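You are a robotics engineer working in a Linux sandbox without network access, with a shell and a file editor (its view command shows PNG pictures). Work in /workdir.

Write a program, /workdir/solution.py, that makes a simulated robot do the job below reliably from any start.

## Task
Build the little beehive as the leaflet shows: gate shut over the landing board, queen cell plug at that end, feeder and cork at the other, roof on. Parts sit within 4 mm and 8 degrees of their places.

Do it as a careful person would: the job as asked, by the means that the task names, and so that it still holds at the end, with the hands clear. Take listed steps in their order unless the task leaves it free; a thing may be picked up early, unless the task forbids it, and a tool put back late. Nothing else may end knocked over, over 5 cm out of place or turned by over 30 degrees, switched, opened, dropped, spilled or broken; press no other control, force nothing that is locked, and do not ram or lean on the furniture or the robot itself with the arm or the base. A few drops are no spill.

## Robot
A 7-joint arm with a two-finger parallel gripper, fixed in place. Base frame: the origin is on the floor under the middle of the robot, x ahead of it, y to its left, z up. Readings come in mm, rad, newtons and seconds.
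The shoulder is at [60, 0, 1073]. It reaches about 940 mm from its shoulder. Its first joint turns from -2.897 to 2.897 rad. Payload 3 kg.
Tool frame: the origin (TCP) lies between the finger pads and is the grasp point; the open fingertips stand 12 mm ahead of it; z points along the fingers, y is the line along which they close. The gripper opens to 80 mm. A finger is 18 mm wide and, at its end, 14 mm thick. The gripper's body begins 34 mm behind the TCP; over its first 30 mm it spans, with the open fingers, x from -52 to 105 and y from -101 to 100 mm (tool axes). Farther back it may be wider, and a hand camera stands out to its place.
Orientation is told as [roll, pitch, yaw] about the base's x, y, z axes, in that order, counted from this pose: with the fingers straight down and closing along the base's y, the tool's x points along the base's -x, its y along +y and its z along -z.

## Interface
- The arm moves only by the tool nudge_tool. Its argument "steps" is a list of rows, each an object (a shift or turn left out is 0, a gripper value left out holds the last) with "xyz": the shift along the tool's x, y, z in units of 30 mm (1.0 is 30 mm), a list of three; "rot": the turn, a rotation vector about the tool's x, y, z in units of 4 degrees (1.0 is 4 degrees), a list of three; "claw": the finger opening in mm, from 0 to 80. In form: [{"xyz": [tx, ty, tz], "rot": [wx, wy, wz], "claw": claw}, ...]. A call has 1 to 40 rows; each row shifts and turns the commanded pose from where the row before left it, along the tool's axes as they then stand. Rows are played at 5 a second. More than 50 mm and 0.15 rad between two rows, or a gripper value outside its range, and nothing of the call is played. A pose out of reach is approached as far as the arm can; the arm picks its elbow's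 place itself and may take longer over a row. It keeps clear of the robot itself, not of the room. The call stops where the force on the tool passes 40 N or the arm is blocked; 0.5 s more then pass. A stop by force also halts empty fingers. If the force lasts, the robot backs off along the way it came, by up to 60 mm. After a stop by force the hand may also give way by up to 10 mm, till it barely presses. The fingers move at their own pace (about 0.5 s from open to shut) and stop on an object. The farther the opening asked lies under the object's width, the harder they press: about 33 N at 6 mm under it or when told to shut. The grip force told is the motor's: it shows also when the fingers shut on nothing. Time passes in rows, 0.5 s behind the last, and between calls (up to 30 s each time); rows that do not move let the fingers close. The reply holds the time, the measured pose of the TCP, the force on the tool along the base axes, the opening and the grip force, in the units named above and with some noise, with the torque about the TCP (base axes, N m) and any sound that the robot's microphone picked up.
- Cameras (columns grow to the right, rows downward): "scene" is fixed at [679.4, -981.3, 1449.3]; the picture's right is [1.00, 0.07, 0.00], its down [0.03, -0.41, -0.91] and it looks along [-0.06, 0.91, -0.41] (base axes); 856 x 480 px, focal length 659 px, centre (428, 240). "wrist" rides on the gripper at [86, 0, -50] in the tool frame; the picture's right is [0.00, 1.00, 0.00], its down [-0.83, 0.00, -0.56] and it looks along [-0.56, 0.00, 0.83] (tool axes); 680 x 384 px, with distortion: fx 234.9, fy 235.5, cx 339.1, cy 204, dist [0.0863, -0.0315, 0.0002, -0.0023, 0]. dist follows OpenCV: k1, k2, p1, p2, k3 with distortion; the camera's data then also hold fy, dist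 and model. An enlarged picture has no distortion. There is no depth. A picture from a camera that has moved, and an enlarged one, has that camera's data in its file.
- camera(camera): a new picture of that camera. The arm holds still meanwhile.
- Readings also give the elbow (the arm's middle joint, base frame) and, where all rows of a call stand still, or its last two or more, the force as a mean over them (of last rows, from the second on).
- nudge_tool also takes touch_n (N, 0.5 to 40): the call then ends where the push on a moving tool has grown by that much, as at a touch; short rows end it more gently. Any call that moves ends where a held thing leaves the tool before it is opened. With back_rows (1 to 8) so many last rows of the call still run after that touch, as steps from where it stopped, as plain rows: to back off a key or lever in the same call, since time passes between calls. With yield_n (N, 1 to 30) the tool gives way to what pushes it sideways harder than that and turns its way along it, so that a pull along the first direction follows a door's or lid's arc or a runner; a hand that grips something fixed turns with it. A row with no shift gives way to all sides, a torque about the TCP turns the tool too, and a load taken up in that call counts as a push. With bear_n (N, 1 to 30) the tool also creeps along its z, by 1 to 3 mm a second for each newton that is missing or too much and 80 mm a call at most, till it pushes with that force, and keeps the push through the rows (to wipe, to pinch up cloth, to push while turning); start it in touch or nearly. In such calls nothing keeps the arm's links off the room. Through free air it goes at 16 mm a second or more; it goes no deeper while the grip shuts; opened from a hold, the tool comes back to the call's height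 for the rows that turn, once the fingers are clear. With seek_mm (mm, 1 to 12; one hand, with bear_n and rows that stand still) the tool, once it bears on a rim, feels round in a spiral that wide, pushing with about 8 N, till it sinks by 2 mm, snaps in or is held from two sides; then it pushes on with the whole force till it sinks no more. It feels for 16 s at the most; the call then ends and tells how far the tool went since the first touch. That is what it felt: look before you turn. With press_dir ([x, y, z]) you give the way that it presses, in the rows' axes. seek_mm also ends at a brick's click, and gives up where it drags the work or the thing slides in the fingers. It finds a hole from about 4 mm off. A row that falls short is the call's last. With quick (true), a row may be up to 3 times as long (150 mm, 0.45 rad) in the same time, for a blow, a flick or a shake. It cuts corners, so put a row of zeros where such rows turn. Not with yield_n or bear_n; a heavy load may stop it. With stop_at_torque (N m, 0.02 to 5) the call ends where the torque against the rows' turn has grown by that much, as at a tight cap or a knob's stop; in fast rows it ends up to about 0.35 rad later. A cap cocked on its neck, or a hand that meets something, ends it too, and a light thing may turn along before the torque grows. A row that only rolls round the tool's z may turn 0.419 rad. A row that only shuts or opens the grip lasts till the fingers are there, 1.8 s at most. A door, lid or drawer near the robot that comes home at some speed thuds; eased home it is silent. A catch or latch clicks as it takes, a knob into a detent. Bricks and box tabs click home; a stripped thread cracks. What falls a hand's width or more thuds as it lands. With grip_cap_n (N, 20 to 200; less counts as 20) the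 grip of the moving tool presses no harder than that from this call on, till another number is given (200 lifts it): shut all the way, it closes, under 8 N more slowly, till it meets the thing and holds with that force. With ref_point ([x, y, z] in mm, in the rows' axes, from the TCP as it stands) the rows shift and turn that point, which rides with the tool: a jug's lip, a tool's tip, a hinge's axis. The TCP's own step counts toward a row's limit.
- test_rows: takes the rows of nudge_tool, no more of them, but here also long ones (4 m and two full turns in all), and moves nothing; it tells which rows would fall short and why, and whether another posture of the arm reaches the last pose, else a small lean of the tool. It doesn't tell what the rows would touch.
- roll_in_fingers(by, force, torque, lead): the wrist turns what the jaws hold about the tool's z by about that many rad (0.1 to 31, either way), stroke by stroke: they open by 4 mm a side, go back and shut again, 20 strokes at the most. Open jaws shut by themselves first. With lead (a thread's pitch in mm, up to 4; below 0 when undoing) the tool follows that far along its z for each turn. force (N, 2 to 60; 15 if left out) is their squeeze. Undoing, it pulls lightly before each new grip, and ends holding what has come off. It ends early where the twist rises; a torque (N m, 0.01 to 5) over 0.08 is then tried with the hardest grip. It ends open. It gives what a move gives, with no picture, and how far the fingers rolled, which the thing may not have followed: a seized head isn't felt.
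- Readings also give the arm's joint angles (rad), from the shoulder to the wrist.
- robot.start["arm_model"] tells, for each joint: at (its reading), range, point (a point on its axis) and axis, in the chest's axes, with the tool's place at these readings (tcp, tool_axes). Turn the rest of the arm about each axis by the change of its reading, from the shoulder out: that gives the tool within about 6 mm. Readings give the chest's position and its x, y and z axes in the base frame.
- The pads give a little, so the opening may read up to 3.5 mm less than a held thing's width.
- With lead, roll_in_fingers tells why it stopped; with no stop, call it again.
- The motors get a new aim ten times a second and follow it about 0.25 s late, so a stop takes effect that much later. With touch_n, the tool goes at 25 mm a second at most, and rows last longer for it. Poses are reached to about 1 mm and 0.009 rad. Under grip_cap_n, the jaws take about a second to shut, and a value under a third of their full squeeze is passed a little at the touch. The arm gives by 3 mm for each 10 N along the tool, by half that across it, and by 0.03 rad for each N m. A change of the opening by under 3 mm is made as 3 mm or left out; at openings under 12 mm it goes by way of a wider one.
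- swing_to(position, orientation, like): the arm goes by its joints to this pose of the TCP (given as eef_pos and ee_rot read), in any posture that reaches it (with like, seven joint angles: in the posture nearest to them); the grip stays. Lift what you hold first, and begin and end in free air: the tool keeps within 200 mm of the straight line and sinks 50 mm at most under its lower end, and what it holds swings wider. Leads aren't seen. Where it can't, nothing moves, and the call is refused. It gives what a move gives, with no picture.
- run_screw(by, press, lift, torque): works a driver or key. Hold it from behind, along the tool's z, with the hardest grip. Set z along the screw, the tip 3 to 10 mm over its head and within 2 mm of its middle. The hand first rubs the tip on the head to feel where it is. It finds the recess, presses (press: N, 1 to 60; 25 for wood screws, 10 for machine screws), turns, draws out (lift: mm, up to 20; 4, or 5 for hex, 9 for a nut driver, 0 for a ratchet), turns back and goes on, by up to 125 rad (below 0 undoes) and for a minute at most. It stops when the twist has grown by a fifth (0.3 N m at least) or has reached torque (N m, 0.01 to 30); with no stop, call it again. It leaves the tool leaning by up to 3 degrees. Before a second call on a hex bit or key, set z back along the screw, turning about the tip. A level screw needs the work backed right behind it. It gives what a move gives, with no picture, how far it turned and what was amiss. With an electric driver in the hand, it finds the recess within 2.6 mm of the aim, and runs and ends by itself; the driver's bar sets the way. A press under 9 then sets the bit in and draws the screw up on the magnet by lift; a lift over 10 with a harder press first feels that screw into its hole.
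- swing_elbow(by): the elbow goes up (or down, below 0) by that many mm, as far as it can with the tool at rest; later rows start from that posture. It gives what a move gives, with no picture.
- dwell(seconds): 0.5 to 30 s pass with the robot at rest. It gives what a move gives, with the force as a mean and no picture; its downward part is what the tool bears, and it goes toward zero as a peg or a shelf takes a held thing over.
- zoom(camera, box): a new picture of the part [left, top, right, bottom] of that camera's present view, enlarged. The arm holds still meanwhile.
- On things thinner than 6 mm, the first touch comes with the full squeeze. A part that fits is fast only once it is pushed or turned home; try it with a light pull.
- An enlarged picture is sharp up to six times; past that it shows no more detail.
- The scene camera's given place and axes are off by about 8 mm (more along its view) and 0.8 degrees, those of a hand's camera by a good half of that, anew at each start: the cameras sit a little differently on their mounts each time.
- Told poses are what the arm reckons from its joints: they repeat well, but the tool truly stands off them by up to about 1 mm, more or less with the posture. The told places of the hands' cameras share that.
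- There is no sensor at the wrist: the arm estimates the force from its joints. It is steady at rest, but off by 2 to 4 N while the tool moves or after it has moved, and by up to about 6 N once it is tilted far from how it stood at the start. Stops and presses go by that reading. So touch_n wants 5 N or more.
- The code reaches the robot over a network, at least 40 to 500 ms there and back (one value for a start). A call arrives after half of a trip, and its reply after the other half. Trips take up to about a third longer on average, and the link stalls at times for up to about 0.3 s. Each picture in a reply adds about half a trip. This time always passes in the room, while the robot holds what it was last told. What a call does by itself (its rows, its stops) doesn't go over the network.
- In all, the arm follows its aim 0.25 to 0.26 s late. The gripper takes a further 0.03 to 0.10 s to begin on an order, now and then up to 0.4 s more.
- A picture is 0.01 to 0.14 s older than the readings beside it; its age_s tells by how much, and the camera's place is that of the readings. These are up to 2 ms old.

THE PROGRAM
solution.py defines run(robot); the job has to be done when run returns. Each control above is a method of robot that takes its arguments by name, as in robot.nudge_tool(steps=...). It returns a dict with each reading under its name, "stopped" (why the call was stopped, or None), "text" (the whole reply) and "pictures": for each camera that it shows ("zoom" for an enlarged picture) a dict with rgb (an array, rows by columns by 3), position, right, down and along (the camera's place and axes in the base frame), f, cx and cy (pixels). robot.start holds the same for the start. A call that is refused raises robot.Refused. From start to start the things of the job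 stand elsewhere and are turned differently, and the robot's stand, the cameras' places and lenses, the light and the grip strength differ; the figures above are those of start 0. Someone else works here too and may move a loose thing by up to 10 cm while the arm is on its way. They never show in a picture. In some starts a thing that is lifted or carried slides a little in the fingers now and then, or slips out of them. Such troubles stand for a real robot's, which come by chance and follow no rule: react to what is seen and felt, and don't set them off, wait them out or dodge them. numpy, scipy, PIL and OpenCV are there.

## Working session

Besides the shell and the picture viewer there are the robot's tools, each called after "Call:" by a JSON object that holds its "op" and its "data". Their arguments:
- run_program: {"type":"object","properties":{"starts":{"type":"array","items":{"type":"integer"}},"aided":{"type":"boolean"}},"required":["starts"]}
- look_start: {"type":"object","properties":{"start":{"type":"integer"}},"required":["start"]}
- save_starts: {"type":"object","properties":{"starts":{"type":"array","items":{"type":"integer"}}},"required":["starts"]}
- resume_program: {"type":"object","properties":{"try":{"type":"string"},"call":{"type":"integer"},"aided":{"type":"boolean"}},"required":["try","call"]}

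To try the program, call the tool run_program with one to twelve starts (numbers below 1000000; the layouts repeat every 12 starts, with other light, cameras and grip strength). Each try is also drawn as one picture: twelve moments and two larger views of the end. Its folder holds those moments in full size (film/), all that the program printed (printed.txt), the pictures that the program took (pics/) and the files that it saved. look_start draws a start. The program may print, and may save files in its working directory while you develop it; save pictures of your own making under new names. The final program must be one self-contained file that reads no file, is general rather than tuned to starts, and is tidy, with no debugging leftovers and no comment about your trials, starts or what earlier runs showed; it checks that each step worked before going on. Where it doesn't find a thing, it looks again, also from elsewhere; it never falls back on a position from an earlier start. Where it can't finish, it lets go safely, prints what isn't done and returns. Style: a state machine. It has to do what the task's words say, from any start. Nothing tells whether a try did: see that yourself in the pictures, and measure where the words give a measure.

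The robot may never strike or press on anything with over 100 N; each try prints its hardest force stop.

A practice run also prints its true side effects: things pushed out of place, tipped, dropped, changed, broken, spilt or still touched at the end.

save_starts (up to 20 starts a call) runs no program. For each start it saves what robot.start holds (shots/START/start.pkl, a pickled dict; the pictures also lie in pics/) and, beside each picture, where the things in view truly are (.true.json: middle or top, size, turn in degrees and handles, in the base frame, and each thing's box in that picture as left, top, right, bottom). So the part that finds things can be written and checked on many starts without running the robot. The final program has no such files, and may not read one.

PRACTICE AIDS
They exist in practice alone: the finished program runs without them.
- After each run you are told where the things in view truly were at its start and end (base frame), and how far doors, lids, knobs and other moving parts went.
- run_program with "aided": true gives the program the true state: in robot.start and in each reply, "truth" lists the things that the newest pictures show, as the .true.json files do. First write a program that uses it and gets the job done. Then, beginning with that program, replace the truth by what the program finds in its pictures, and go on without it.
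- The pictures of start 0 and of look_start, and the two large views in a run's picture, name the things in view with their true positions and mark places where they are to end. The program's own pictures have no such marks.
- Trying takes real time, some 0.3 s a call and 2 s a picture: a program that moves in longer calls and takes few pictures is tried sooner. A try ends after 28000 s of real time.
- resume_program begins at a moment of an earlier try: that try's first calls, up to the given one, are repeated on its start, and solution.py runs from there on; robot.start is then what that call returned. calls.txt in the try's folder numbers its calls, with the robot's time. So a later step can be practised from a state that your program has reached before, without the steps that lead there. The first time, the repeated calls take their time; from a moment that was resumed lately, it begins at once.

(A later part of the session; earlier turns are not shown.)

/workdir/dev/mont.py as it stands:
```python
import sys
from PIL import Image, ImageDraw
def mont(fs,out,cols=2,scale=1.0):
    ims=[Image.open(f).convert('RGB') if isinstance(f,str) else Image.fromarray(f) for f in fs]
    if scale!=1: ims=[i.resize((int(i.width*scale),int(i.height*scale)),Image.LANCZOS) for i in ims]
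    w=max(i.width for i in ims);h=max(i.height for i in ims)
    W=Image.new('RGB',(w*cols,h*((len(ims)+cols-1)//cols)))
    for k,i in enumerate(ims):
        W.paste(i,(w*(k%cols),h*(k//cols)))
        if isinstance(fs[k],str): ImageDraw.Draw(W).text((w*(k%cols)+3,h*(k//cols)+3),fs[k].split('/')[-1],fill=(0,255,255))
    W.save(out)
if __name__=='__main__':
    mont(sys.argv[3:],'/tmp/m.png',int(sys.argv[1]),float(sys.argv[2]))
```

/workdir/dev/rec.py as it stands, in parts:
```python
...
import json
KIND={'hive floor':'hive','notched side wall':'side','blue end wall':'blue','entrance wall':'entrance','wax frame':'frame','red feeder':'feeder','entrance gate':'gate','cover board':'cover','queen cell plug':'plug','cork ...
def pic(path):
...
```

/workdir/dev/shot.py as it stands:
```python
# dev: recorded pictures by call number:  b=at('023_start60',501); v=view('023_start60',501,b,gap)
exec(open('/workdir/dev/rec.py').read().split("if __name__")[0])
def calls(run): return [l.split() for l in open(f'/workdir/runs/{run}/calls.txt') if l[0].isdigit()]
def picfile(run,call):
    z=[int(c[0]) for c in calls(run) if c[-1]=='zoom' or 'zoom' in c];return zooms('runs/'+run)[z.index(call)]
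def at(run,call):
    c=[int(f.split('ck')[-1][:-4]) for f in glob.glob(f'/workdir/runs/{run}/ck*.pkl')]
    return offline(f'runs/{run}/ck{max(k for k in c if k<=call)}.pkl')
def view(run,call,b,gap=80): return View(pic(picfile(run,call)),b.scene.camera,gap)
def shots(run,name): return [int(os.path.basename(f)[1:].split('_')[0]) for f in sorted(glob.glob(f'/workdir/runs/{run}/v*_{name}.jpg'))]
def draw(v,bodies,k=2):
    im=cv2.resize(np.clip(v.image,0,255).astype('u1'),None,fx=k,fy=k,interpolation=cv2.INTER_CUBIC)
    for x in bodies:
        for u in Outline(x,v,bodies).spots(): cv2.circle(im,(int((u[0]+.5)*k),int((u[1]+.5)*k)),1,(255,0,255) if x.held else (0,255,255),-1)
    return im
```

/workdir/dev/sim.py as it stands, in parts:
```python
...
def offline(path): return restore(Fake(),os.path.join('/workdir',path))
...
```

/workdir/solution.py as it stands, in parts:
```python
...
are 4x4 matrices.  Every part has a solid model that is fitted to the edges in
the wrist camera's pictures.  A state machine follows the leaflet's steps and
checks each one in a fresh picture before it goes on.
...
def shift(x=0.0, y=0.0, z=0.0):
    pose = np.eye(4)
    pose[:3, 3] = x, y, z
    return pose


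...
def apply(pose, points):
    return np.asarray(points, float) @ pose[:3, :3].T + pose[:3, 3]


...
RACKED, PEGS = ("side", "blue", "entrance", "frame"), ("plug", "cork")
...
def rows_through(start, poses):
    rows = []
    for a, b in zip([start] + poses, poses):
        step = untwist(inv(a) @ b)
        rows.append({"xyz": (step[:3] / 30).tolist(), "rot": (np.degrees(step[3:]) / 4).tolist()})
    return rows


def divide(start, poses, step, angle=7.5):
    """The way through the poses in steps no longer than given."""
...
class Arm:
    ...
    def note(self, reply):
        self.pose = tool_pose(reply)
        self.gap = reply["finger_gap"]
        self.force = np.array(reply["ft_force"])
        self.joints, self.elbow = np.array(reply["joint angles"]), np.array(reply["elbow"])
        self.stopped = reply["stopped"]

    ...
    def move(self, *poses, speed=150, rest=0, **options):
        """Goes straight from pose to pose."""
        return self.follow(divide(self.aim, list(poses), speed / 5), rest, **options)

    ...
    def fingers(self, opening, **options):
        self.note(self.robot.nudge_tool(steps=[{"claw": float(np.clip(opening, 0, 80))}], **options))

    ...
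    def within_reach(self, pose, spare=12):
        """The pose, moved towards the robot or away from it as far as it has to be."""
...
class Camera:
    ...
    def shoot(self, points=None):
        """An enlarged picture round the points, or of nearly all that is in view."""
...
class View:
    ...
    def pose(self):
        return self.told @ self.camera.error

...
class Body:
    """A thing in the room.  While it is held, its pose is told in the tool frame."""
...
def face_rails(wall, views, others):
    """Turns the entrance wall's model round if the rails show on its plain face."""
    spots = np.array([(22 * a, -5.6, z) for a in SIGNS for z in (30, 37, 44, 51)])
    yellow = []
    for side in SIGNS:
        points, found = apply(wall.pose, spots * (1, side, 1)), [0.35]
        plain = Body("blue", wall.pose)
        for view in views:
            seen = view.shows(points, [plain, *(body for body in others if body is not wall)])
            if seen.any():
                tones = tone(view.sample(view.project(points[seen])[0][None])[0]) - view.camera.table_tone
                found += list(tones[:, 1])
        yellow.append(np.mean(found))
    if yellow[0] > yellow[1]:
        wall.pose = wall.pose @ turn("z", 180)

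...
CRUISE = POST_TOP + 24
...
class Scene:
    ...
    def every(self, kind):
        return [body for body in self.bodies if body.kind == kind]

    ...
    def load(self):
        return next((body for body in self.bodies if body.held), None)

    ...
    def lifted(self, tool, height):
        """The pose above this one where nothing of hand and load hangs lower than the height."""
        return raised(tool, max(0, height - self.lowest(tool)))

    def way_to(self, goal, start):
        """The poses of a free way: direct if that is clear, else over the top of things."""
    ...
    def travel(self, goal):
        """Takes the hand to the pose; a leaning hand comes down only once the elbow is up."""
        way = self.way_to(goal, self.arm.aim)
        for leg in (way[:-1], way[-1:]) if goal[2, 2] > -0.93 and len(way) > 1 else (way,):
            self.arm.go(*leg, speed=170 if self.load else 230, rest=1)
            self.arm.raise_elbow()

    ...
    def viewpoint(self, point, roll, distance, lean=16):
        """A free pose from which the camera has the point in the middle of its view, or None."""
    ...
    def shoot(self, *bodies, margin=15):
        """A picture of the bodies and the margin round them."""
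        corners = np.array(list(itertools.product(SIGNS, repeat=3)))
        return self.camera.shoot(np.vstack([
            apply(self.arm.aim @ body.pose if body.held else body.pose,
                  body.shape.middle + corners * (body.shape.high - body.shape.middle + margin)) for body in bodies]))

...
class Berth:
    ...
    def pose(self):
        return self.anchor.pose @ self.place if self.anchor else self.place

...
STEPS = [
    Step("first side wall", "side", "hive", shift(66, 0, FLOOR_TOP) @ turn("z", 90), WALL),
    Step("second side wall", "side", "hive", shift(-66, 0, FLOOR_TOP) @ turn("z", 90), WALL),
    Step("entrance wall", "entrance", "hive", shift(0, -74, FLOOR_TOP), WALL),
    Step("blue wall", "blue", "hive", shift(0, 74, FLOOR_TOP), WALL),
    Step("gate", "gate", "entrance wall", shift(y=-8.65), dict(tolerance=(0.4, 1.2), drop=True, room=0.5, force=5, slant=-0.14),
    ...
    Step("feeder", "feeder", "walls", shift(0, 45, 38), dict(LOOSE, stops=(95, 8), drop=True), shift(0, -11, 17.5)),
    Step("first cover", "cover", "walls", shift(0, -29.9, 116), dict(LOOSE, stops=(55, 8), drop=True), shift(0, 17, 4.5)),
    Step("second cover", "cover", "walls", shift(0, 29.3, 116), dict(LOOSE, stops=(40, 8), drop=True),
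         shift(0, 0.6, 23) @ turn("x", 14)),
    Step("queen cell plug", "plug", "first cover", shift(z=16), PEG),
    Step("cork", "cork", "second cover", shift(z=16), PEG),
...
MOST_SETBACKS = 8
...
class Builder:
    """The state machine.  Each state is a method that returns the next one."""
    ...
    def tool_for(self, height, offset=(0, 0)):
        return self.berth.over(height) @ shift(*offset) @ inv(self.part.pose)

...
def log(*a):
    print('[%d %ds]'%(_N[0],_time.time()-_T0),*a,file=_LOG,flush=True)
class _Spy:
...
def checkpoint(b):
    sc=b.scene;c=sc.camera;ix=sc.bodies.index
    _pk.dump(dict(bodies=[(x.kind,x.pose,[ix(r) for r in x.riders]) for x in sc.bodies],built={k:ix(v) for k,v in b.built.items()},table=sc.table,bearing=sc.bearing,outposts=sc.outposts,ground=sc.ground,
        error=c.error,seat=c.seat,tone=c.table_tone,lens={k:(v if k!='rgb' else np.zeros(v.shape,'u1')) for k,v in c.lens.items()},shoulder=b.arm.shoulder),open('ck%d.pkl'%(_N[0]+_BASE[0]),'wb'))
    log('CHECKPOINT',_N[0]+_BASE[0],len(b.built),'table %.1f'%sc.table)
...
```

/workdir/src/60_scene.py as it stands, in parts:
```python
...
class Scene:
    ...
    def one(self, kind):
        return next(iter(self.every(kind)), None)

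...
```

View /tmp/m.png

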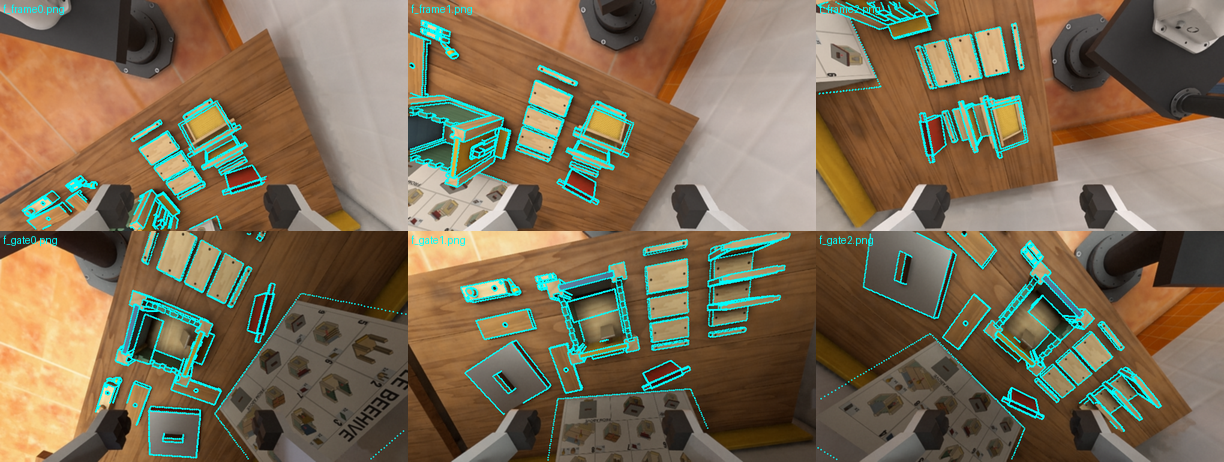

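```bash
cd /workdir; python3 - <<'E'
import json,glob
t=json.load(open(glob.glob('shots/0/pics/*scene.true.json')[0]))
print(t if isinstance(t,list) else t.keys())
E
cat > dev/dropdata.py <<'E'
# dev: drop parts on purpose (aided) and record views of where they fall
_NAMES=dict(side='notched side wall',blue='blue end wall',entrance='entrance wall',frame='wax frame',feeder='red feeder',gate='entrance gate',cover='cover board',plug='queen cell plug',cork='cork stopper',roof='hive roof')
_carry,_seat=Builder.carry,Builder.seat
def _mids(robot,kind):
    t=robot.truth;t=t['things'] if isinstance(t,dict) else t
    return [(np.array(x['middle']),x) for x in t if x['name'].startswith(_NAMES[kind]) and 'middle' in x]
def seat(self,step):
    if step.on=='walls' and 'second side wall' not in self.built: return self.hive,step.place
    return _seat(self,step)
def carry(self):
    if self.step.name not in DROPS: return _carry(self)
    sc,arm,part=self.scene,self.arm,self.part;robot=arm.robot
    goal=arm.within_reach(sc.lifted(self.tool_for(self.berth.stops[0]),CRUISE-6),4)
    way=divide(arm.aim,sc.way_to(goal,arm.aim),34)
    k=min(len(way)-1,int(RNG.integers(2,9)) if part.kind in RACKED else int(RNG.integers(2,max(3,len(way)))))
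    rows=rows_through(arm.aim,way[:k+1]);rows[k]['claw']=min(80,self.hold.width+10)
    arm.note(robot.nudge_tool(steps=rows));arm.aim=arm.pose
    part.pose,part.held=arm.pose@part.pose,False;lost=part.middle
    arm.move(arm.within_reach(sc.lifted(arm.aim,CRUISE+30),4))
    sc.bodies.remove(part);probe=Body(part.kind,shift(*lost[:2],sc.table));wide=[];seen=[]
    arm.fingers(80)
    for roll in (-70,0,70):
        p=sc.viewpoint(probe.middle,roll,300,16)
        if p is not None: sc.travel(p);sc.shoot(probe,margin=110);wide.append(_N[0]);seen+=_mids(robot,part.kind)
    seen=[s for s in seen if all(np.linalg.norm(s[0]-o.middle)>12 for o in sc.every(part.kind))]
    rec=dict(kind=part.kind,lost=lost,wide=wide,close=[],k=k,true=None)
    if seen:
        mid,raw=seen[-1];rec.update(true=mid,raw=raw)
        if np.linalg.norm(mid-apply(self.home.pose,part.shape.middle))<5 and part.kind in RACKED:
            log('DROP back',part.kind,k);part.pose=self.home.pose;sc.bodies.append(part);self.moves=0;return self.plan
        if mid[2]>700:
            probe=Body(part.kind,shift(*mid-part.shape.middle))
            for roll in (-85,0,85,170):
                p=sc.viewpoint(mid,roll,220,12)
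                if p is not None: sc.travel(p);sc.shoot(probe,margin=35);rec['close'].append(_N[0])
    checkpoint(self);rec['ck']=_N[0];_pk.dump(rec,open('drop%d.pkl'%_N[0],'wb'));log('DROP',part.kind,k,lost.round(),rec['true'])
    if seen and mid[2]>700: sc.bodies.append(Body('block',shift(*mid-(0,0,15))))
    STEPS.remove(self.step)
    return self.choose
def give_up(self):
    if not self.step or self.scene.load: return None
    STEPS.remove(self.step);return self.choose
Builder.carry,Builder.seat,Builder.give_up=carry,seat,give_up
def run(robot):
    global DROPS,RNG,MOST_SETBACKS
    robot=_Spy(robot);MOST_SETBACKS=1
    RNG=np.random.default_rng(int(robot.start['pictures']['wrist']['rgb'].sum()))
    w=int(RNG.integers(0,6));names=[s.name for s in STEPS]
    keep=names[:min(w,3)+1]+(names[5:6+2*(w-4)] if w>3 else names[5:6])
    DROPS={keep[-1],'feeder','first cover','gate','cork','queen cell plug'}|({names[w]} if w<4 else set())
    order=keep+['feeder','gate','first cover','queen cell plug','cork']
    STEPS[:]=[STEPS[names.index(n)] for n in order];log(order,DROPS)
    Builder(robot).run()
E
./mk; cat dev/dropdata.py >> solution.py; python3 -m py_compile solution.py
```

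```text
dict_keys(['time_s', 'things'])
2267 solution.py
```

```bash
cd /workdir; python3 - <<'E'
import json,glob
t=json.load(open(glob.glob('shots/0/pics/*scene.true.json')[0]))
for x in t['things'][:12:3]: print(x)
E
```

```text
{'name': 'hive floor', 'centre': [561.0, 330.0, 816.0], 'size': [162.0, 208.0, 152.0], 'yaw': 138.0, 'tilt': 0, 'foot_top_z': [740.0, 892.0], 'box': [363, 222, 475, 324]}
{'name': 'blue end wall', 'centre': [484.0, 541.0, 804.0], 'size': [113.0, 11.0, 128.0], 'yaw': -45.0, 'tilt': 0, 'foot_top_z': [740.0, 868.0], 'box': [385, 209, 417, 261]}
{'name': 'wax frame', 'centre': [258.0, 562.0, 782.0], 'size': [142.0, 14.0, 84.0], 'yaw': -45.0, 'tilt': 0, 'foot_top_z': [740.0, 824.0], 'box': [298, 217, 331, 247]}
{'name': 'entrance gate', 'centre': [546.0, 170.0, 758.0], 'size': [36.0, 20.0, 90.0], 'yaw': 125.0, 'tilt': 101, 'foot_top_z': [739.0, 777.0], 'box': [387, 322, 434, 336]}
```

```bash
cd /workdir; sed -i "s/np.array(x\['middle'\]),x) for x in t if x\['name'\].startswith(_NAMES\[kind\]) and 'middle' in x/np.array(x['centre']),x) for x in t if x['name'].startswith(_NAMES[kind]) and 'centre' in x/" dev/dropdata.py; ./mk; cat dev/dropdata.py >> solution.py; python3 -m py_compile solution.py
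```

```text
2267 solution.py
```

Call:
{"op": "run_program", "data": {"starts": [12,13], "aided": true}}

```text
start 12: the program ran to its end; ended at 491 s after 285 calls; force stops 0; side effects: none; picture: runs/026_start12/film.png
truly, at the start (base frame, mm): hive floor middle [561.0, 330.0, 816.0], turned 138.0 degrees; notched side wall middle [385.0, 442.0, 790.0], turned -45.0 degrees; notched side wall middle [435.0, 491.0, 790.0], turned -45.0 degrees; blue end wall middle [484.0, 541.0, 804.0], turned -45.0 degrees; entrance wall middle [322.0, 378.0, 804.0], turned -45.0 degrees; wax frame middle [212.0, 516.0, 782.0], turned -45.0 degrees; wax frame middle [258.0, 562.0, 782.0], turned -45.0 degrees; wax frame middle [304.0, 608.0, 782.0], turned -45.0 degrees; red feeder middle [578.0, 576.0, 782.0], turned 152.0 degrees; entrance gate middle [546.0, 170.0, 758.0], turned 125.0 degrees; cover board middle [752.0, 325.0, 748.0], turned 49.0 degrees; cover board middle [733.0, 103.0, 748.0], turned -43.0 degrees; cork stopper middle [697.0, 4.0, 773.0], turned -45.0 degrees; hive roof middle [891.0, 187.0, 766.0], turned -114.0 degrees
truly, at the end (base frame, mm): hive floor middle [561.0, 330.0, 816.0], turned 138.0 degrees; notched side wall middle [383.0, 436.0, 790.0], turned -45.0 degrees; notched side wall middle [435.0, 491.0, 790.0], turned -45.0 degrees; blue end wall middle [484.0, 541.0, 804.0], turned -45.0 degrees; entrance wall middle [322.0, 378.0, 804.0], turned -45.0 degrees; wax frame middle [208.0, 520.0, 782.0], turned -45.0 degrees; wax frame middle [258.0, 562.0, 782.0], turned -45.0 degrees; wax frame middle [304.0, 608.0, 782.0], turned -45.0 degrees; red feeder middle [605.0, 585.0, 750.0], turned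 139.0 degrees; entrance gate middle [717.0, 328.0, 766.0], turned -160.0 degrees; cover board middle [752.0, 325.0, 748.0], turned 49.0 degrees; cover board middle [704.0, 159.0, 748.0], turned -42.0 degrees; queen cell plug middle [554.0, 89.0, 750.0], turned 156.0 degrees; cork stopper middle [697.0, 4.0, 773.0], turned -45.0 degrees; hive roof middle [891.0, 187.0, 766.0], turned -114.0 degrees
The hive is built.

start 13: the program ran to its end; ended at 856 s after 531 calls; force stops 0; side effects: none; picture: runs/026_start13/film.png
truly, at the start (base frame, mm): hive floor middle [546.0, 502.0, 816.0], turned 133.0 degrees; notched side wall middle [315.0, 513.0, 790.0], turned -45.0 degrees; notched side wall middle [364.0, 562.0, 790.0], turned -45.0 degrees; blue end wall middle [414.0, 612.0, 804.0], turned -45.0 degrees; entrance wall middle [251.0, 449.0, 804.0], turned -45.0 degrees; wax frame middle [141.0, 587.0, 782.0], turned -45.0 degrees; wax frame middle [187.0, 633.0, 782.0], turned -45.0 degrees; wax frame middle [233.0, 679.0, 782.0], turned -45.0 degrees; red feeder middle [361.0, 796.0, 782.0], turned 46.0 degrees; entrance gate middle [422.0, 303.0, 745.0], turned 102.0 degrees; cover board middle [604.0, 321.0, 748.0], turned 12.0 degrees; cover board middle [713.0, 121.0, 748.0], turned -25.0 degrees; queen cell plug middle [504.0, 255.0, 750.0], turned -117.0 degrees; cork stopper middle [626.0, 74.0, 773.0], turned -45.0 degrees; hive roof middle [890.0, 319.0, 766.0], turned -120.0 degrees
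truly, at the end (base frame, mm): hive floor middle [548.0, 503.0, 816.0], turned 133.0 degrees; notched side wall middle [583.0, 444.0, 814.0], turned 43.0 degrees; entrance wall middle [594.0, 546.0, 828.0], turned 133.0 degrees; wax frame middle [571.0, 524.0, 820.0], turned -47.0 degrees; wax frame middle [548.0, 502.0, 820.0], turned -47.0 degrees; entrance gate middle [328.0, 349.0, 745.0], turned 62.0 degrees; cover board middle [597.0, 343.0, 748.0], turned 27.0 degrees; cover board middle [713.0, 121.0, 748.0], turned -25.0 degrees; queen cell plug middle [512.0, 272.0, 750.0], turned 62.0 degrees; cork stopper middle [626.0, 74.0, 773.0], turned -45.0 degrees; hive roof middle [890.0, 319.0, 766.0], turned -120.0 degrees
The hive is built.
```

```bash
cd /workdir; grep -h "DROP\|SETBACK\|'feeder', 'gate'" runs/026_start1[23]/log.txt | cut -c1-200
```

```text
[0 0s] ['first side wall', 'first frame', 'feeder', 'gate', 'first cover', 'queen cell plug', 'cork'] {'first cover', 'feeder', 'queen cell plug', 'first side wall', 'first frame', 'cork', 'gate'}
[74 134s] DROP side 3 [385. 442. 938.] [383. 436. 790.]
[83 141s] SETBACK the arm did not arrive (stopped in row 3: the held thing left the tool; the commanded pose is now the measured one)
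[83 141s] SETBACK the first frame slipped out of the fingers
[110 171s] DROP feeder 6 [576. 525. 959.] [605. 585. 750.]
[143 220s] DROP gate 28 [647. 114. 918.] [717. 328. 766.]
[170 247s] DROP cover 6 [700. 160. 925.] [704. 159. 748.]
[176 252s] SETBACK the plug is not where it was
[261 354s] SETBACK the plug is not where it was
[267 361s] SETBACK there is no grip on the cork
[283 377s] SETBACK there is no grip on the cork
[0 0s] ['first side wall', 'second side wall', 'entrance wall', 'blue wall', 'first frame', 'second frame', 'third frame', 'feeder', 'gate', 'first cover', 'queen cell plug', 'cork'] {'third frame', '
[240 340s] DROP back frame 2
[267 366s] DROP frame 6 [290. 654. 959.] [252. 613. 760.]
[293 394s] DROP feeder 7 [421. 720. 955.] [364. 708. 762.]
[324 430s] DROP gate 5 [338. 354. 916.] [328. 349. 745.]
[353 461s] DROP cover 7 [595. 345. 925.] [594. 340. 748.]
[491 639s] SETBACK the queen cell plug does not get to its place
[507 652s] SETBACK the queen cell plug does not get to its place
[513 662s] SETBACK there is no grip on the cork
[529 684s] SETBACK there is no grip on the cork
```

```bash
cd /workdir; python3 - <<'E'
p='dev/dropdata.py';s=open(p).read()
s=s.replace("    return _seat(self,step)","    if step.kind in PEGS: return self.hive,shift(0,29,155)\n    return _seat(self,step)")
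s=s.replace("middle))<5 and","middle))<15 and abs(mid[2]-apply(self.home.pose,part.shape.middle)[2])<3 and").replace("RNG.integers(2,9)","RNG.integers(4,11)").replace("MOST_SETBACKS=1","MOST_SETBACKS=3")
s=s.replace("w=int(RNG.integers(0,6))","w=int(RNG.integers(0,5))")
open(p,'w').write(s)
E
./mk; cat dev/dropdata.py >> solution.py; python3 -m py_compile solution.py
```

```text
2267 solution.py
```

Call:
{"op": "run_program", "data": {"starts": [14,15,16,17,18,19,20,21,22,23], "aided": true}}

```text
start 14: the program ran to its end; ended at 509 s after 286 calls; force stops 0; side effects: none; picture: runs/027_start14/film.png
truly, at the start (base frame, mm): hive floor middle [491.0, 392.0, 816.0], turned 125.0 degrees; notched side wall middle [315.0, 513.0, 790.0], turned -45.0 degrees; notched side wall middle [364.0, 562.0, 790.0], turned -45.0 degrees; blue end wall middle [414.0, 612.0, 804.0], turned -45.0 degrees; entrance wall middle [251.0, 449.0, 804.0], turned -45.0 degrees; wax frame middle [141.0, 587.0, 782.0], turned -45.0 degrees; wax frame middle [187.0, 633.0, 782.0], turned -45.0 degrees; wax frame middle [233.0, 679.0, 782.0], turned -45.0 degrees; red feeder middle [367.0, 839.0, 782.0], turned 175.0 degrees; entrance gate middle [410.0, 208.0, 745.0], turned -123.0 degrees; cover board middle [629.0, 274.0, 748.0], turned -144.0 degrees; cover board middle [680.0, 106.0, 748.0], turned 138.0 degrees; queen cell plug middle [497.0, 175.0, 750.0], turned 105.0 degrees; cork stopper middle [626.0, 74.0, 773.0], turned -45.0 degrees; hive roof middle [836.0, 241.0, 766.0], turned 42.0 degrees
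truly, at the end (base frame, mm): hive floor middle [491.0, 391.0, 816.0], turned 125.0 degrees; notched side wall middle [441.0, 437.0, 814.0], turned -145.0 degrees; notched side wall middle [482.0, 549.0, 756.0], turned 39.0 degrees; blue end wall middle [398.0, 616.0, 804.0], turned -45.0 degrees; entrance wall middle [251.0, 449.0, 804.0], turned -45.0 degrees; wax frame middle [332.0, 525.0, 813.0], turned 9.0 degrees; wax frame middle [187.0, 633.0, 782.0], turned -45.0 degrees; wax frame middle [233.0, 679.0, 782.0], turned -45.0 degrees; red feeder middle [415.0, 800.0, 750.0], turned -132.0 degrees; entrance gate middle [575.0, 173.0, 750.0], turned -103.0 degrees; cover board middle [629.0, 275.0, 748.0], turned -144.0 degrees; cover board middle [649.0, 214.0, 756.0], turned 138.0 degrees; queen cell plug middle [718.0, 73.0, 748.0], turned 33.0 degrees; cork stopper middle [524.0, 296.0, 751.0], turned -30.0 degrees; hive roof middle [836.0, 241.0, 766.0], turned 42.0 degrees; leaflet middle [631.0, 637.0, 873.0], turned -55.0 degrees
The hive is built.

start 15: the program ran to its end; ended at 677 s after 360 calls; force stops 0; side effects: none; picture: runs/027_start15/film.png
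truly, at the start (base frame, mm): hive floor middle [593.0, 309.0, 816.0], turned -43.0 degrees; notched side wall middle [421.0, 407.0, 790.0], turned -45.0 degrees; notched side wall middle [470.0, 456.0, 790.0], turned -45.0 degrees; blue end wall middle [520.0, 506.0, 804.0], turned -45.0 degrees; entrance wall middle [357.0, 343.0, 804.0], turned -45.0 degrees; wax frame middle [247.0, 481.0, 782.0], turned -45.0 degrees; wax frame middle [293.0, 527.0, 782.0], turned -45.0 degrees; wax frame middle [339.0, 573.0, 782.0], turned -45.0 degrees; red feeder middle [521.0, 683.0, 782.0], turned -63.0 degrees; entrance gate middle [676.0, 123.0, 745.0], turned 54.0 degrees; cover board middle [780.0, 259.0, 748.0], turned 47.0 degrees; cover board middle [817.0, 43.0, 748.0], turned -52.0 degrees; queen cell plug middle [534.0, 156.0, 750.0], turned 77.0 degrees; cork stopper middle [732.0, -32.0, 773.0], turned -45.0 degrees; hive roof middle [917.0, 177.0, 766.0], turned -54.0 degrees
truly, at the end (base frame, mm): 
The hive is built.

start 16: the program ran to its end; ended at 656 s after 333 calls; force stops 0; side effects: hive front on the floor; picture: runs/027_start16/film.png
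truly, at the start (base frame, mm): hive floor middle [522.0, 311.0, 816.0], turned -43.0 degrees; notched side wall middle [385.0, 442.0, 790.0], turned -45.0 degrees; notched side wall middle [435.0, 491.0, 790.0], turned -45.0 degrees; blue end wall middle [484.0, 541.0, 804.0], turned -45.0 degrees; entrance wall middle [322.0, 378.0, 804.0], turned -45.0 degrees; wax frame middle [212.0, 516.0, 782.0], turned -45.0 degrees; wax frame middle [258.0, 562.0, 782.0], turned -45.0 degrees; wax frame middle [304.0, 608.0, 782.0], turned -45.0 degrees; red feeder middle [389.0, 726.0, 782.0], turned 120.0 degrees; entrance gate middle [552.0, 142.0, 785.0], turned -45.0 degrees; cover board middle [693.0, 244.0, 748.0], turned 40.0 degrees; cover board middle [758.0, 42.0, 748.0], turned -37.0 degrees; queen cell plug middle [578.0, 189.0, 750.0], turned -175.0 degrees; cork stopper middle [697.0, 4.0, 773.0], turned -45.0 degrees; hive roof middle [924.0, 161.0, 766.0], turned -60.0 degrees
truly, at the end (base frame, mm): hive floor middle [523.0, 311.0, 816.0], turned -43.0 degrees; notched side wall middle [582.0, 277.0, 814.0], turned -133.0 degrees; notched side wall middle [484.0, 367.0, 814.0], turned 47.0 degrees; blue end wall middle [484.0, 541.0, 804.0], turned -45.0 degrees; wax frame middle [158.0, 636.0, 791.0], turned 136.0 degrees; wax frame middle [258.0, 562.0, 782.0], turned -45.0 degrees; wax frame middle [304.0, 608.0, 782.0], turned -45.0 degrees; red feeder middle [516.0, 665.0, 750.0], turned 111.0 degrees; entrance gate middle [485.0, 276.0, 774.0], turned -128.0 degrees; cover board middle [693.0, 173.0, 748.0], turned -1.0 degrees; cover board middle [758.0, 42.0, 748.0], turned -37.0 degrees; queen cell plug middle [705.0, 256.0, 750.0], turned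 68.0 degrees; cork stopper middle [624.0, 236.0, 751.0], turned -25.0 degrees; hive roof middle [924.0, 161.0, 766.0], turned -60.0 degrees; leaflet middle [767.0, 556.0, 873.0], turned -55.0 degrees
The hive is built.

start 17: the program ran to its end; ended at 1080 s after 741 calls; force stops 0; side effects: none; picture: runs/027_start17/film.png
truly, at the start (base frame, mm): hive floor middle [471.0, 363.0, 816.0], turned -46.0 degrees; notched side wall middle [350.0, 477.0, 790.0], turned -45.0 degrees; notched side wall middle [400.0, 527.0, 790.0], turned -45.0 degrees; blue end wall middle [449.0, 576.0, 804.0], turned -45.0 degrees; entrance wall middle [286.0, 414.0, 804.0], turned -45.0 degrees; wax frame middle [177.0, 552.0, 782.0], turned -45.0 degrees; wax frame middle [223.0, 598.0, 782.0], turned -45.0 degrees; wax frame middle [269.0, 643.0, 782.0], turned -45.0 degrees; red feeder middle [381.0, 735.0, 782.0], turned -171.0 degrees; entrance gate middle [589.0, 206.0, 745.0], turned 115.0 degrees; cover board middle [630.0, 315.0, 748.0], turned 58.0 degrees; cover board middle [688.0, 156.0, 748.0], turned -45.0 degrees; queen cell plug middle [575.0, 85.0, 750.0], turned -136.0 degrees; cork stopper middle [661.0, 39.0, 773.0], turned -45.0 degrees; hive roof middle [905.0, 221.0, 766.0], turned 21.0 degrees
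truly, at the end (base frame, mm): hive floor middle [471.0, 363.0, 816.0], turned -46.0 degrees; notched side wall middle [361.0, 475.0, 790.0], turned -45.0 degrees; notched side wall middle [400.0, 527.0, 790.0], turned -45.0 degrees; blue end wall middle [449.0, 576.0, 804.0], turned -45.0 degrees; entrance wall middle [286.0, 414.0, 804.0], turned -45.0 degrees; wax frame middle [109.0, 543.0, 782.0], turned -31.0 degrees; wax frame middle [223.0, 598.0, 782.0], turned -45.0 degrees; wax frame middle [269.0, 643.0, 782.0], turned -45.0 degrees; red feeder middle [526.0, 419.0, 906.0], turned -60.0 degrees; entrance gate middle [661.0, 216.0, 745.0], turned 115.0 degrees; cover board middle [634.0, 318.0, 748.0], turned 60.0 degrees; cover board middle [723.0, 102.0, 748.0], turned -45.0 degrees; queen cell plug middle [566.0, 76.0, 750.0], turned -136.0 degrees; cork stopper middle [661.0, 39.0, 773.0], turned -45.0 degrees; hive roof middle [905.0, 221.0, 766.0], turned 21.0 degrees
The hive is built.

start 18: the program ran to its end; ended at 401 s after 227 calls; force stops 0; side effects: hive frame0 on the floor; hive gate on the floor; picture: runs/027_start18/film.png
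truly, at the start (base frame, mm): hive floor middle [538.0, 376.0, 816.0], turned -39.0 degrees; notched side wall middle [385.0, 513.0, 790.0], turned -45.0 degrees; notched side wall middle [435.0, 562.0, 790.0], turned -45.0 degrees; blue end wall middle [484.0, 612.0, 804.0], turned -45.0 degrees; entrance wall middle [322.0, 449.0, 804.0], turned -45.0 degrees; wax frame middle [212.0, 587.0, 782.0], turned -45.0 degrees; wax frame middle [258.0, 633.0, 782.0], turned -45.0 degrees; wax frame middle [304.0, 679.0, 782.0], turned -45.0 degrees; red feeder middle [400.0, 771.0, 782.0], turned -179.0 degrees; entrance gate middle [449.0, 237.0, 745.0], turned 88.0 degrees; cover board middle [674.0, 297.0, 748.0], turned 48.0 degrees; cover board middle [762.0, 104.0, 748.0], turned -45.0 degrees; queen cell plug middle [609.0, 148.0, 750.0], turned -95.0 degrees; cork stopper middle [697.0, 74.0, 773.0], turned -45.0 degrees; hive roof middle [851.0, 246.0, 766.0], turned 45.0 degrees
truly, at the end (base frame, mm): hive floor middle [538.0, 376.0, 816.0], turned -39.0 degrees; notched side wall middle [403.0, 504.0, 790.0], turned -45.0 degrees; notched side wall middle [431.0, 558.0, 790.0], turned -45.0 degrees; blue end wall middle [490.0, 617.0, 804.0], turned -45.0 degrees; entrance wall middle [322.0, 449.0, 804.0], turned -45.0 degrees; wax frame middle [-229.0, 471.0, 7.0], turned 21.0 degrees; wax frame middle [258.0, 633.0, 782.0], turned -45.0 degrees; wax frame middle [304.0, 679.0, 782.0], turned -45.0 degrees; red feeder middle [440.0, 629.0, 800.0], turned 136.0 degrees; cover board middle [673.0, 297.0, 748.0], turned 51.0 degrees; cover board middle [762.0, 104.0, 748.0], turned -45.0 degrees; queen cell plug middle [615.0, 157.0, 748.0], turned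 -85.0 degrees; cork stopper middle [588.0, 248.0, 750.0], turned -22.0 degrees; hive roof middle [851.0, 246.0, 766.0], turned 45.0 degrees; leaflet middle [885.0, 557.0, 873.0], turned -50.0 degrees
The hive is built.

start 19: the program ran to its end; ended at 589 s after 340 calls; force stops 0; side effects: hive cell on the floor; picture: runs/027_start19/film.png
truly, at the start (base frame, mm): hive floor middle [576.0, 298.0, 816.0], turned -61.0 degrees; notched side wall middle [421.0, 407.0, 790.0], turned -45.0 degrees; notched side wall middle [470.0, 456.0, 790.0], turned -45.0 degrees; blue end wall middle [520.0, 506.0, 804.0], turned -45.0 degrees; entrance wall middle [357.0, 343.0, 804.0], turned -45.0 degrees; wax frame middle [247.0, 481.0, 782.0], turned -45.0 degrees; wax frame middle [293.0, 527.0, 782.0], turned -45.0 degrees; wax frame middle [339.0, 573.0, 782.0], turned -45.0 degrees; red feeder middle [420.0, 707.0, 782.0], turned -109.0 degrees; entrance gate middle [433.0, 188.0, 745.0], turned -115.0 degrees; cover board middle [708.0, 199.0, 748.0], turned 47.0 degrees; cover board middle [754.0, 49.0, 748.0], turned -58.0 degrees; queen cell plug middle [560.0, 97.0, 750.0], turned -119.0 degrees; cork stopper middle [732.0, -32.0, 773.0], turned -45.0 degrees; hive roof middle [907.0, 164.0, 766.0], turned 156.0 degrees
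truly, at the end (base frame, mm): hive floor middle [579.0, 295.0, 816.0], turned -62.0 degrees; notched side wall middle [624.0, 243.0, 814.0], turned 28.0 degrees; notched side wall middle [563.0, 361.0, 814.0], turned -152.0 degrees; blue end wall middle [529.0, 485.0, 804.0], turned -45.0 degrees; entrance wall middle [523.0, 266.0, 828.0], turned -62.0 degrees; wax frame middle [252.0, 487.0, 800.0], turned -71.0 degrees; wax frame middle [293.0, 527.0, 782.0], turned -45.0 degrees; wax frame middle [339.0, 573.0, 782.0], turned -45.0 degrees; red feeder middle [593.0, 466.0, 805.0], turned -102.0 degrees; entrance gate middle [701.0, 119.0, 750.0], turned 137.0 degrees; cover board middle [711.0, 206.0, 748.0], turned 46.0 degrees; cover board middle [717.0, 114.0, 756.0], turned -75.0 degrees; cork stopper middle [671.0, 233.0, 750.0], turned -100.0 degrees; hive roof middle [907.0, 164.0, 766.0], turned 156.0 degrees; leaflet middle [764.0, 547.0, 873.0], turned -31.0 degrees
The hive is built.

start 20: the program ran to its end; ended at 617 s after 316 calls; force stops 0; side effects: hive frame0 on the floor; hive gate on the floor; picture: runs/027_start20/film.png
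truly, at the start (base frame, mm): hive floor middle [663.0, 384.0, 816.0], turned -134.0 degrees; notched side wall middle [421.0, 407.0, 790.0], turned -45.0 degrees; notched side wall middle [470.0, 456.0, 790.0], turned -45.0 degrees; blue end wall middle [520.0, 506.0, 804.0], turned -45.0 degrees; entrance wall middle [357.0, 343.0, 804.0], turned -45.0 degrees; wax frame middle [247.0, 481.0, 782.0], turned -45.0 degrees; wax frame middle [293.0, 527.0, 782.0], turned -45.0 degrees; wax frame middle [339.0, 573.0, 782.0], turned -45.0 degrees; red feeder middle [419.0, 663.0, 782.0], turned 125.0 degrees; entrance gate middle [513.0, 227.0, 745.0], turned -40.0 degrees; cover board middle [706.0, 157.0, 748.0], turned 47.0 degrees; cover board middle [774.0, 11.0, 748.0], turned -49.0 degrees; queen cell plug middle [591.0, 157.0, 750.0], turned -166.0 degrees; cork stopper middle [732.0, -32.0, 773.0], turned -45.0 degrees; hive roof middle [928.0, 114.0, 766.0], turned -55.0 degrees
truly, at the end (base frame, mm): hive floor middle [663.0, 384.0, 816.0], turned -134.0 degrees; notched side wall middle [627.0, 327.0, 814.0], turned -44.0 degrees; notched side wall middle [720.0, 420.0, 814.0], turned -44.0 degrees; blue end wall middle [727.0, 322.0, 828.0], turned -134.0 degrees; entrance wall middle [617.0, 428.0, 828.0], turned -134.0 degrees; wax frame middle [297.0, 530.0, 783.0], turned -45.0 degrees; wax frame middle [339.0, 573.0, 782.0], turned -45.0 degrees; red feeder middle [448.0, 588.0, 768.0], turned 110.0 degrees; entrance gate middle [238.0, 737.0, 5.0], turned 130.0 degrees; cover board middle [705.0, 154.0, 748.0], turned 47.0 degrees; cover board middle [774.0, 11.0, 748.0], turned -49.0 degrees; queen cell plug middle [550.0, 165.0, 750.0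], turned -157.0 degrees; cork stopper middle [696.0, 342.0, 775.0], turned 99.0 degrees; hive roof middle [928.0, 114.0, 766.0], turned -55.0 degrees; leaflet middle [856.0, 538.0, 873.0], turned -45.0 degrees
The hive is built.

start 21: the program ran to its end; ended at 690 s after 337 calls; force stops 0; side effects: hive front on the floor; hive feeder was dropped, not set down; hive front was dropped, not set down; picture: runs/027_start21/film.png
truly, at the start (base frame, mm): hive floor middle [586.0, -35.0, 816.0], turned -89.0 degrees; notched side wall middle [585.0, 140.0, 790.0], turned -90.0 degrees; notched side wall middle [655.0, 140.0, 790.0], turned -90.0 degrees; blue end wall middle [725.0, 140.0, 804.0], turned -90.0 degrees; entrance wall middle [495.0, 140.0, 804.0], turned -90.0 degrees; wax frame middle [515.0, 315.0, 782.0], turned -90.0 degrees; wax frame middle [580.0, 315.0, 782.0], turned -90.0 degrees; wax frame middle [645.0, 315.0, 782.0], turned -90.0 degrees; red feeder middle [878.0, 372.0, 782.0], turned -34.0 degrees; entrance gate middle [561.0, -196.0, 745.0], turned 130.0 degrees; cover board middle [665.0, -212.0, 748.0], turned 24.0 degrees; cover board middle [575.0, -397.0, 748.0], turned -95.0 degrees; queen cell plug middle [523.0, -280.0, 750.0], turned 121.0 degrees; cork stopper middle [495.0, -390.0, 773.0], turned -90.0 degrees; hive roof middle [758.0, -495.0, 766.0], turned 45.0 degrees
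truly, at the end (base frame, mm): hive floor middle [587.0, -35.0, 816.0], turned -89.0 degrees; notched side wall middle [603.0, -101.0, 814.0], turned -179.0 degrees; notched side wall middle [602.0, 31.0, 814.0], turned 1.0 degrees; blue end wall middle [725.0, 140.0, 804.0], turned -90.0 degrees; entrance wall middle [-624.0, 242.0, 10.0], turned -97.0 degrees; wax frame middle [569.0, 249.0, 798.0], turned -76.0 degrees; wax frame middle [585.0, 316.0, 783.0], turned -90.0 degrees; wax frame middle [645.0, 315.0, 782.0], turned -90.0 degrees; red feeder middle [814.0, 431.0, 750.0], turned 11.0 degrees; entrance gate middle [612.0, -302.0, 752.0], turned 61.0 degrees; cover board middle [665.0, -226.0, 748.0], turned 11.0 degrees; cover board middle [573.0, -399.0, 748.0], turned -94.0 degrees; queen cell plug middle [504.0, -274.0, 748.0], turned 112.0 degrees; cork stopper middle [632.0, -36.0, 775.0], turned -26.0 degrees; hive roof middle [758.0, -495.0, 766.0], turned 45.0 degrees; leaflet middle [952.0, 63.0, 873.0], turned -80.0 degrees
The hive is built.

start 22: the program ran to its end; ended at 1091 s after 578 calls; force stops 0; side effects: none; picture: runs/027_start22/film.png
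truly, at the start (base frame, mm): hive floor middle [618.0, 310.0, 816.0], turned -44.0 degrees; notched side wall middle [456.0, 442.0, 790.0], turned -45.0 degrees; notched side wall middle [506.0, 491.0, 790.0], turned -45.0 degrees; blue end wall middle [555.0, 541.0, 804.0], turned -45.0 degrees; entrance wall middle [392.0, 378.0, 804.0], turned -45.0 degrees; wax frame middle [283.0, 516.0, 782.0], turned -45.0 degrees; wax frame middle [329.0, 562.0, 782.0], turned -45.0 degrees; wax frame middle [375.0, 608.0, 782.0], turned -45.0 degrees; red feeder middle [543.0, 712.0, 782.0], turned -143.0 degrees; entrance gate middle [511.0, 184.0, 745.0], turned -64.0 degrees; cover board middle [765.0, 247.0, 748.0], turned 48.0 degrees; cover board middle [799.0, 79.0, 748.0], turned -45.0 degrees; queen cell plug middle [645.0, 98.0, 750.0], turned 123.0 degrees; cork stopper middle [767.0, 4.0, 773.0], turned -45.0 degrees; hive roof middle [922.0, 180.0, 766.0], turned 47.0 degrees
truly, at the end (base frame, mm): hive floor middle [618.0, 310.0, 816.0], turned -44.0 degrees; notched side wall middle [675.0, 274.0, 814.0], turned -134.0 degrees; notched side wall middle [535.0, 509.0, 787.0], turned -45.0 degrees; blue end wall middle [561.0, 547.0, 804.0], turned -45.0 degrees; entrance wall middle [392.0, 378.0, 804.0], turned -45.0 degrees; wax frame middle [470.0, 622.0, 759.0], turned 50.0 degrees; wax frame middle [329.0, 562.0, 782.0], turned -45.0 degrees; wax frame middle [375.0, 609.0, 782.0], turned -44.0 degrees; red feeder middle [515.0, 754.0, 750.0], turned -147.0 degrees; entrance gate middle [542.0, 163.0, 745.0], turned -64.0 degrees; cover board middle [765.0, 247.0, 748.0], turned 48.0 degrees; cover board middle [720.0, 192.0, 757.0], turned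 61.0 degrees; queen cell plug middle [645.0, 98.0, 750.0], turned 123.0 degrees; cork stopper middle [665.0, 314.0, 775.0], turned 10.0 degrees; hive roof middle [922.0, 180.0, 766.0], turned 47.0 degrees; leaflet middle [884.0, 548.0, 873.0], turned -48.0 degrees
The hive is built.

start 23: the program ran to its end; ended at 651 s after 365 calls; force stops 0; side effects: none; picture: runs/027_start23/film.png
truly, at the start (base frame, mm): hive floor middle [491.0, 423.0, 816.0], turned 128.0 degrees; notched side wall middle [350.0, 548.0, 790.0], turned -45.0 degrees; notched side wall middle [400.0, 598.0, 790.0], turned -45.0 degrees; blue end wall middle [449.0, 647.0, 804.0], turned -45.0 degrees; entrance wall middle [286.0, 484.0, 804.0], turned -45.0 degrees; wax frame middle [177.0, 622.0, 782.0], turned -45.0 degrees; wax frame middle [223.0, 668.0, 782.0], turned -45.0 degrees; wax frame middle [269.0, 714.0, 782.0], turned -45.0 degrees; red feeder middle [398.0, 769.0, 782.0], turned 137.0 degrees; entrance gate middle [576.0, 292.0, 745.0], turned 117.0 degrees; cover board middle [696.0, 382.0, 748.0], turned 48.0 degrees; cover board middle [723.0, 175.0, 748.0], turned -45.0 degrees; queen cell plug middle [578.0, 191.0, 750.0], turned -31.0 degrees; cork stopper middle [661.0, 110.0, 773.0], turned -45.0 degrees; hive roof middle [913.0, 274.0, 766.0], turned 87.0 degrees
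truly, at the end (base frame, mm): hive floor middle [561.0, 477.0, 816.0], turned 129.0 degrees; notched side wall middle [508.0, 518.0, 814.0], turned -141.0 degrees; notched side wall middle [591.0, 416.0, 814.0], turned -141.0 degrees; blue end wall middle [449.0, 647.0, 804.0], turned -45.0 degrees; entrance wall middle [441.0, 366.0, 750.0], turned -139.0 degrees; wax frame middle [395.0, 482.0, 800.0], turned 129.0 degrees; wax frame middle [222.0, 669.0, 782.0], turned -45.0 degrees; wax frame middle [269.0, 714.0, 782.0], turned -45.0 degrees; red feeder middle [435.0, 808.0, 750.0], turned 129.0 degrees; entrance gate middle [620.0, 245.0, 745.0], turned 116.0 degrees; cover board middle [696.0, 382.0, 748.0], turned 49.0 degrees; cover board middle [611.0, 396.0, 818.0], turned -22.0 degrees; queen cell plug middle [665.0, 156.0, 750.0], turned 54.0 degrees; cork stopper middle [532.0, 438.0, 775.0], turned -78.0 degrees; hive roof middle [913.0, 274.0, 766.0], turned 87.0 degrees; leaflet middle [714.0, 706.0, 873.0], turned -49.0 degrees
The hive is built.
```

```bash
cd /workdir; cat > dev/drops.py <<'E'
exec(open('/workdir/dev/shot.py').read())
def records(kinds=None):
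    for f in sorted(glob.glob('/workdir/runs/02[67]_start*/drop*.pkl')):
        r=pickle.load(open(f,'rb'));r['run']=f.split('/')[-2]
        if r['close'] and (not kinds or r['kind'] in kinds): yield r
def load(r):
    b=offline('runs/%s/ck%d.pkl'%(r['run'],r['ck']));sc=b.scene
    keep=sc.one('block');sc.bodies=[x for x in sc.bodies if x.kind!='block' or x is keep]
    return b,[view(r['run'],c,b) for c in r['wide']],[view(r['run'],c,b) for c in r['close']]
E
cat > /tmp/t4.py <<'E'
exec(open('/workdir/dev/drops.py').read())
fs=[]
for r in records(('side','blue','entrance','frame','feeder')):
    print(r['run'][-2:],r['kind'],r['k'],(r['true']-r['lost']).round(),'z',r['true'][2]-740,'tilt',r['raw']['tilt'],len(r['close']))
    f='/tmp/%s_%s.png'%(r['run'][-2:],r['kind']);os.system('cp %s %s'%(picfile(r['run'],r['close'][1]).replace('.json','.png'),f));fs.append(f)
open('/tmp/fs','w').write(' '.join(fs))
E
python3 /tmp/t4.py; python3 dev/mont.py 5 0.42 $(cat /tmp/fs)
```

```text
12 feeder 6 [  29.   60. -209.] z 10.0 tilt 90 4
12 side 3 [  -2.   -6. -148.] z 50.0 tilt 8 4
13 frame 6 [ -38.  -41. -199.] z 20.0 tilt 88 4
13 feeder 7 [ -57.  -12. -193.] z 22.0 tilt 85 4
14 frame 9 [  66.  -30. -146.] z 73.0 tilt 90 4
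14 feeder 3 [  47.   18. -122.] z 10.0 tilt 90 4
14 side 10 [  43.   74. -211.] z 16.0 tilt 79 4
15 frame 7 [ -42.   35. -159.] z 60.0 tilt 0 4
15 feeder 4 [  38.   -7. -209.] z 10.0 tilt 90 4
16 frame 8 [-169.  167. -167.] z 51.0 tilt 173 2
16 feeder 9 [  50.   58. -208.] z 10.0 tilt 90 4
17 frame 9 [-102.   83. -176.] z 42.0 tilt 0 4
17 feeder 22 [ 24. -10. -53.] z 166.0 tilt 40 4
18 feeder 23 [ -23.   76. -152.] z 60.0 tilt 0 4
18 side 4 [  17.   -9. -177.] z 50.0 tilt 8 4
19 blue 6 [ -26.   16. -177.] z 64.0 tilt 8 4
19 frame 5 [ -24.   14. -160.] z 60.0 tilt 0 4
19 feeder 17 [  -9.   70. -152.] z 65.0 tilt 51 4
20 feeder 8 [ -60.  -11. -191.] z 28.0 tilt 90 4
21 frame 7 [  19.   21. -161.] z 58.0 tilt 27 4
21 feeder 5 [  75.   37. -202.] z 10.0 tilt 90 4
22 frame 10 [  11.  183. -200.] z 19.0 tilt 102 4
22 side 5 [  21.   28. -179.] z 47.0 tilt 50 4
23 entrance 5 [ 144. -123. -232.] z 10.0 tilt 90 4
23 frame 7 [ 116. -132. -160.] z 60.0 tilt 159 4
23 feeder 2 [  41.   44. -153.] z 10.0 tilt 90 4
```

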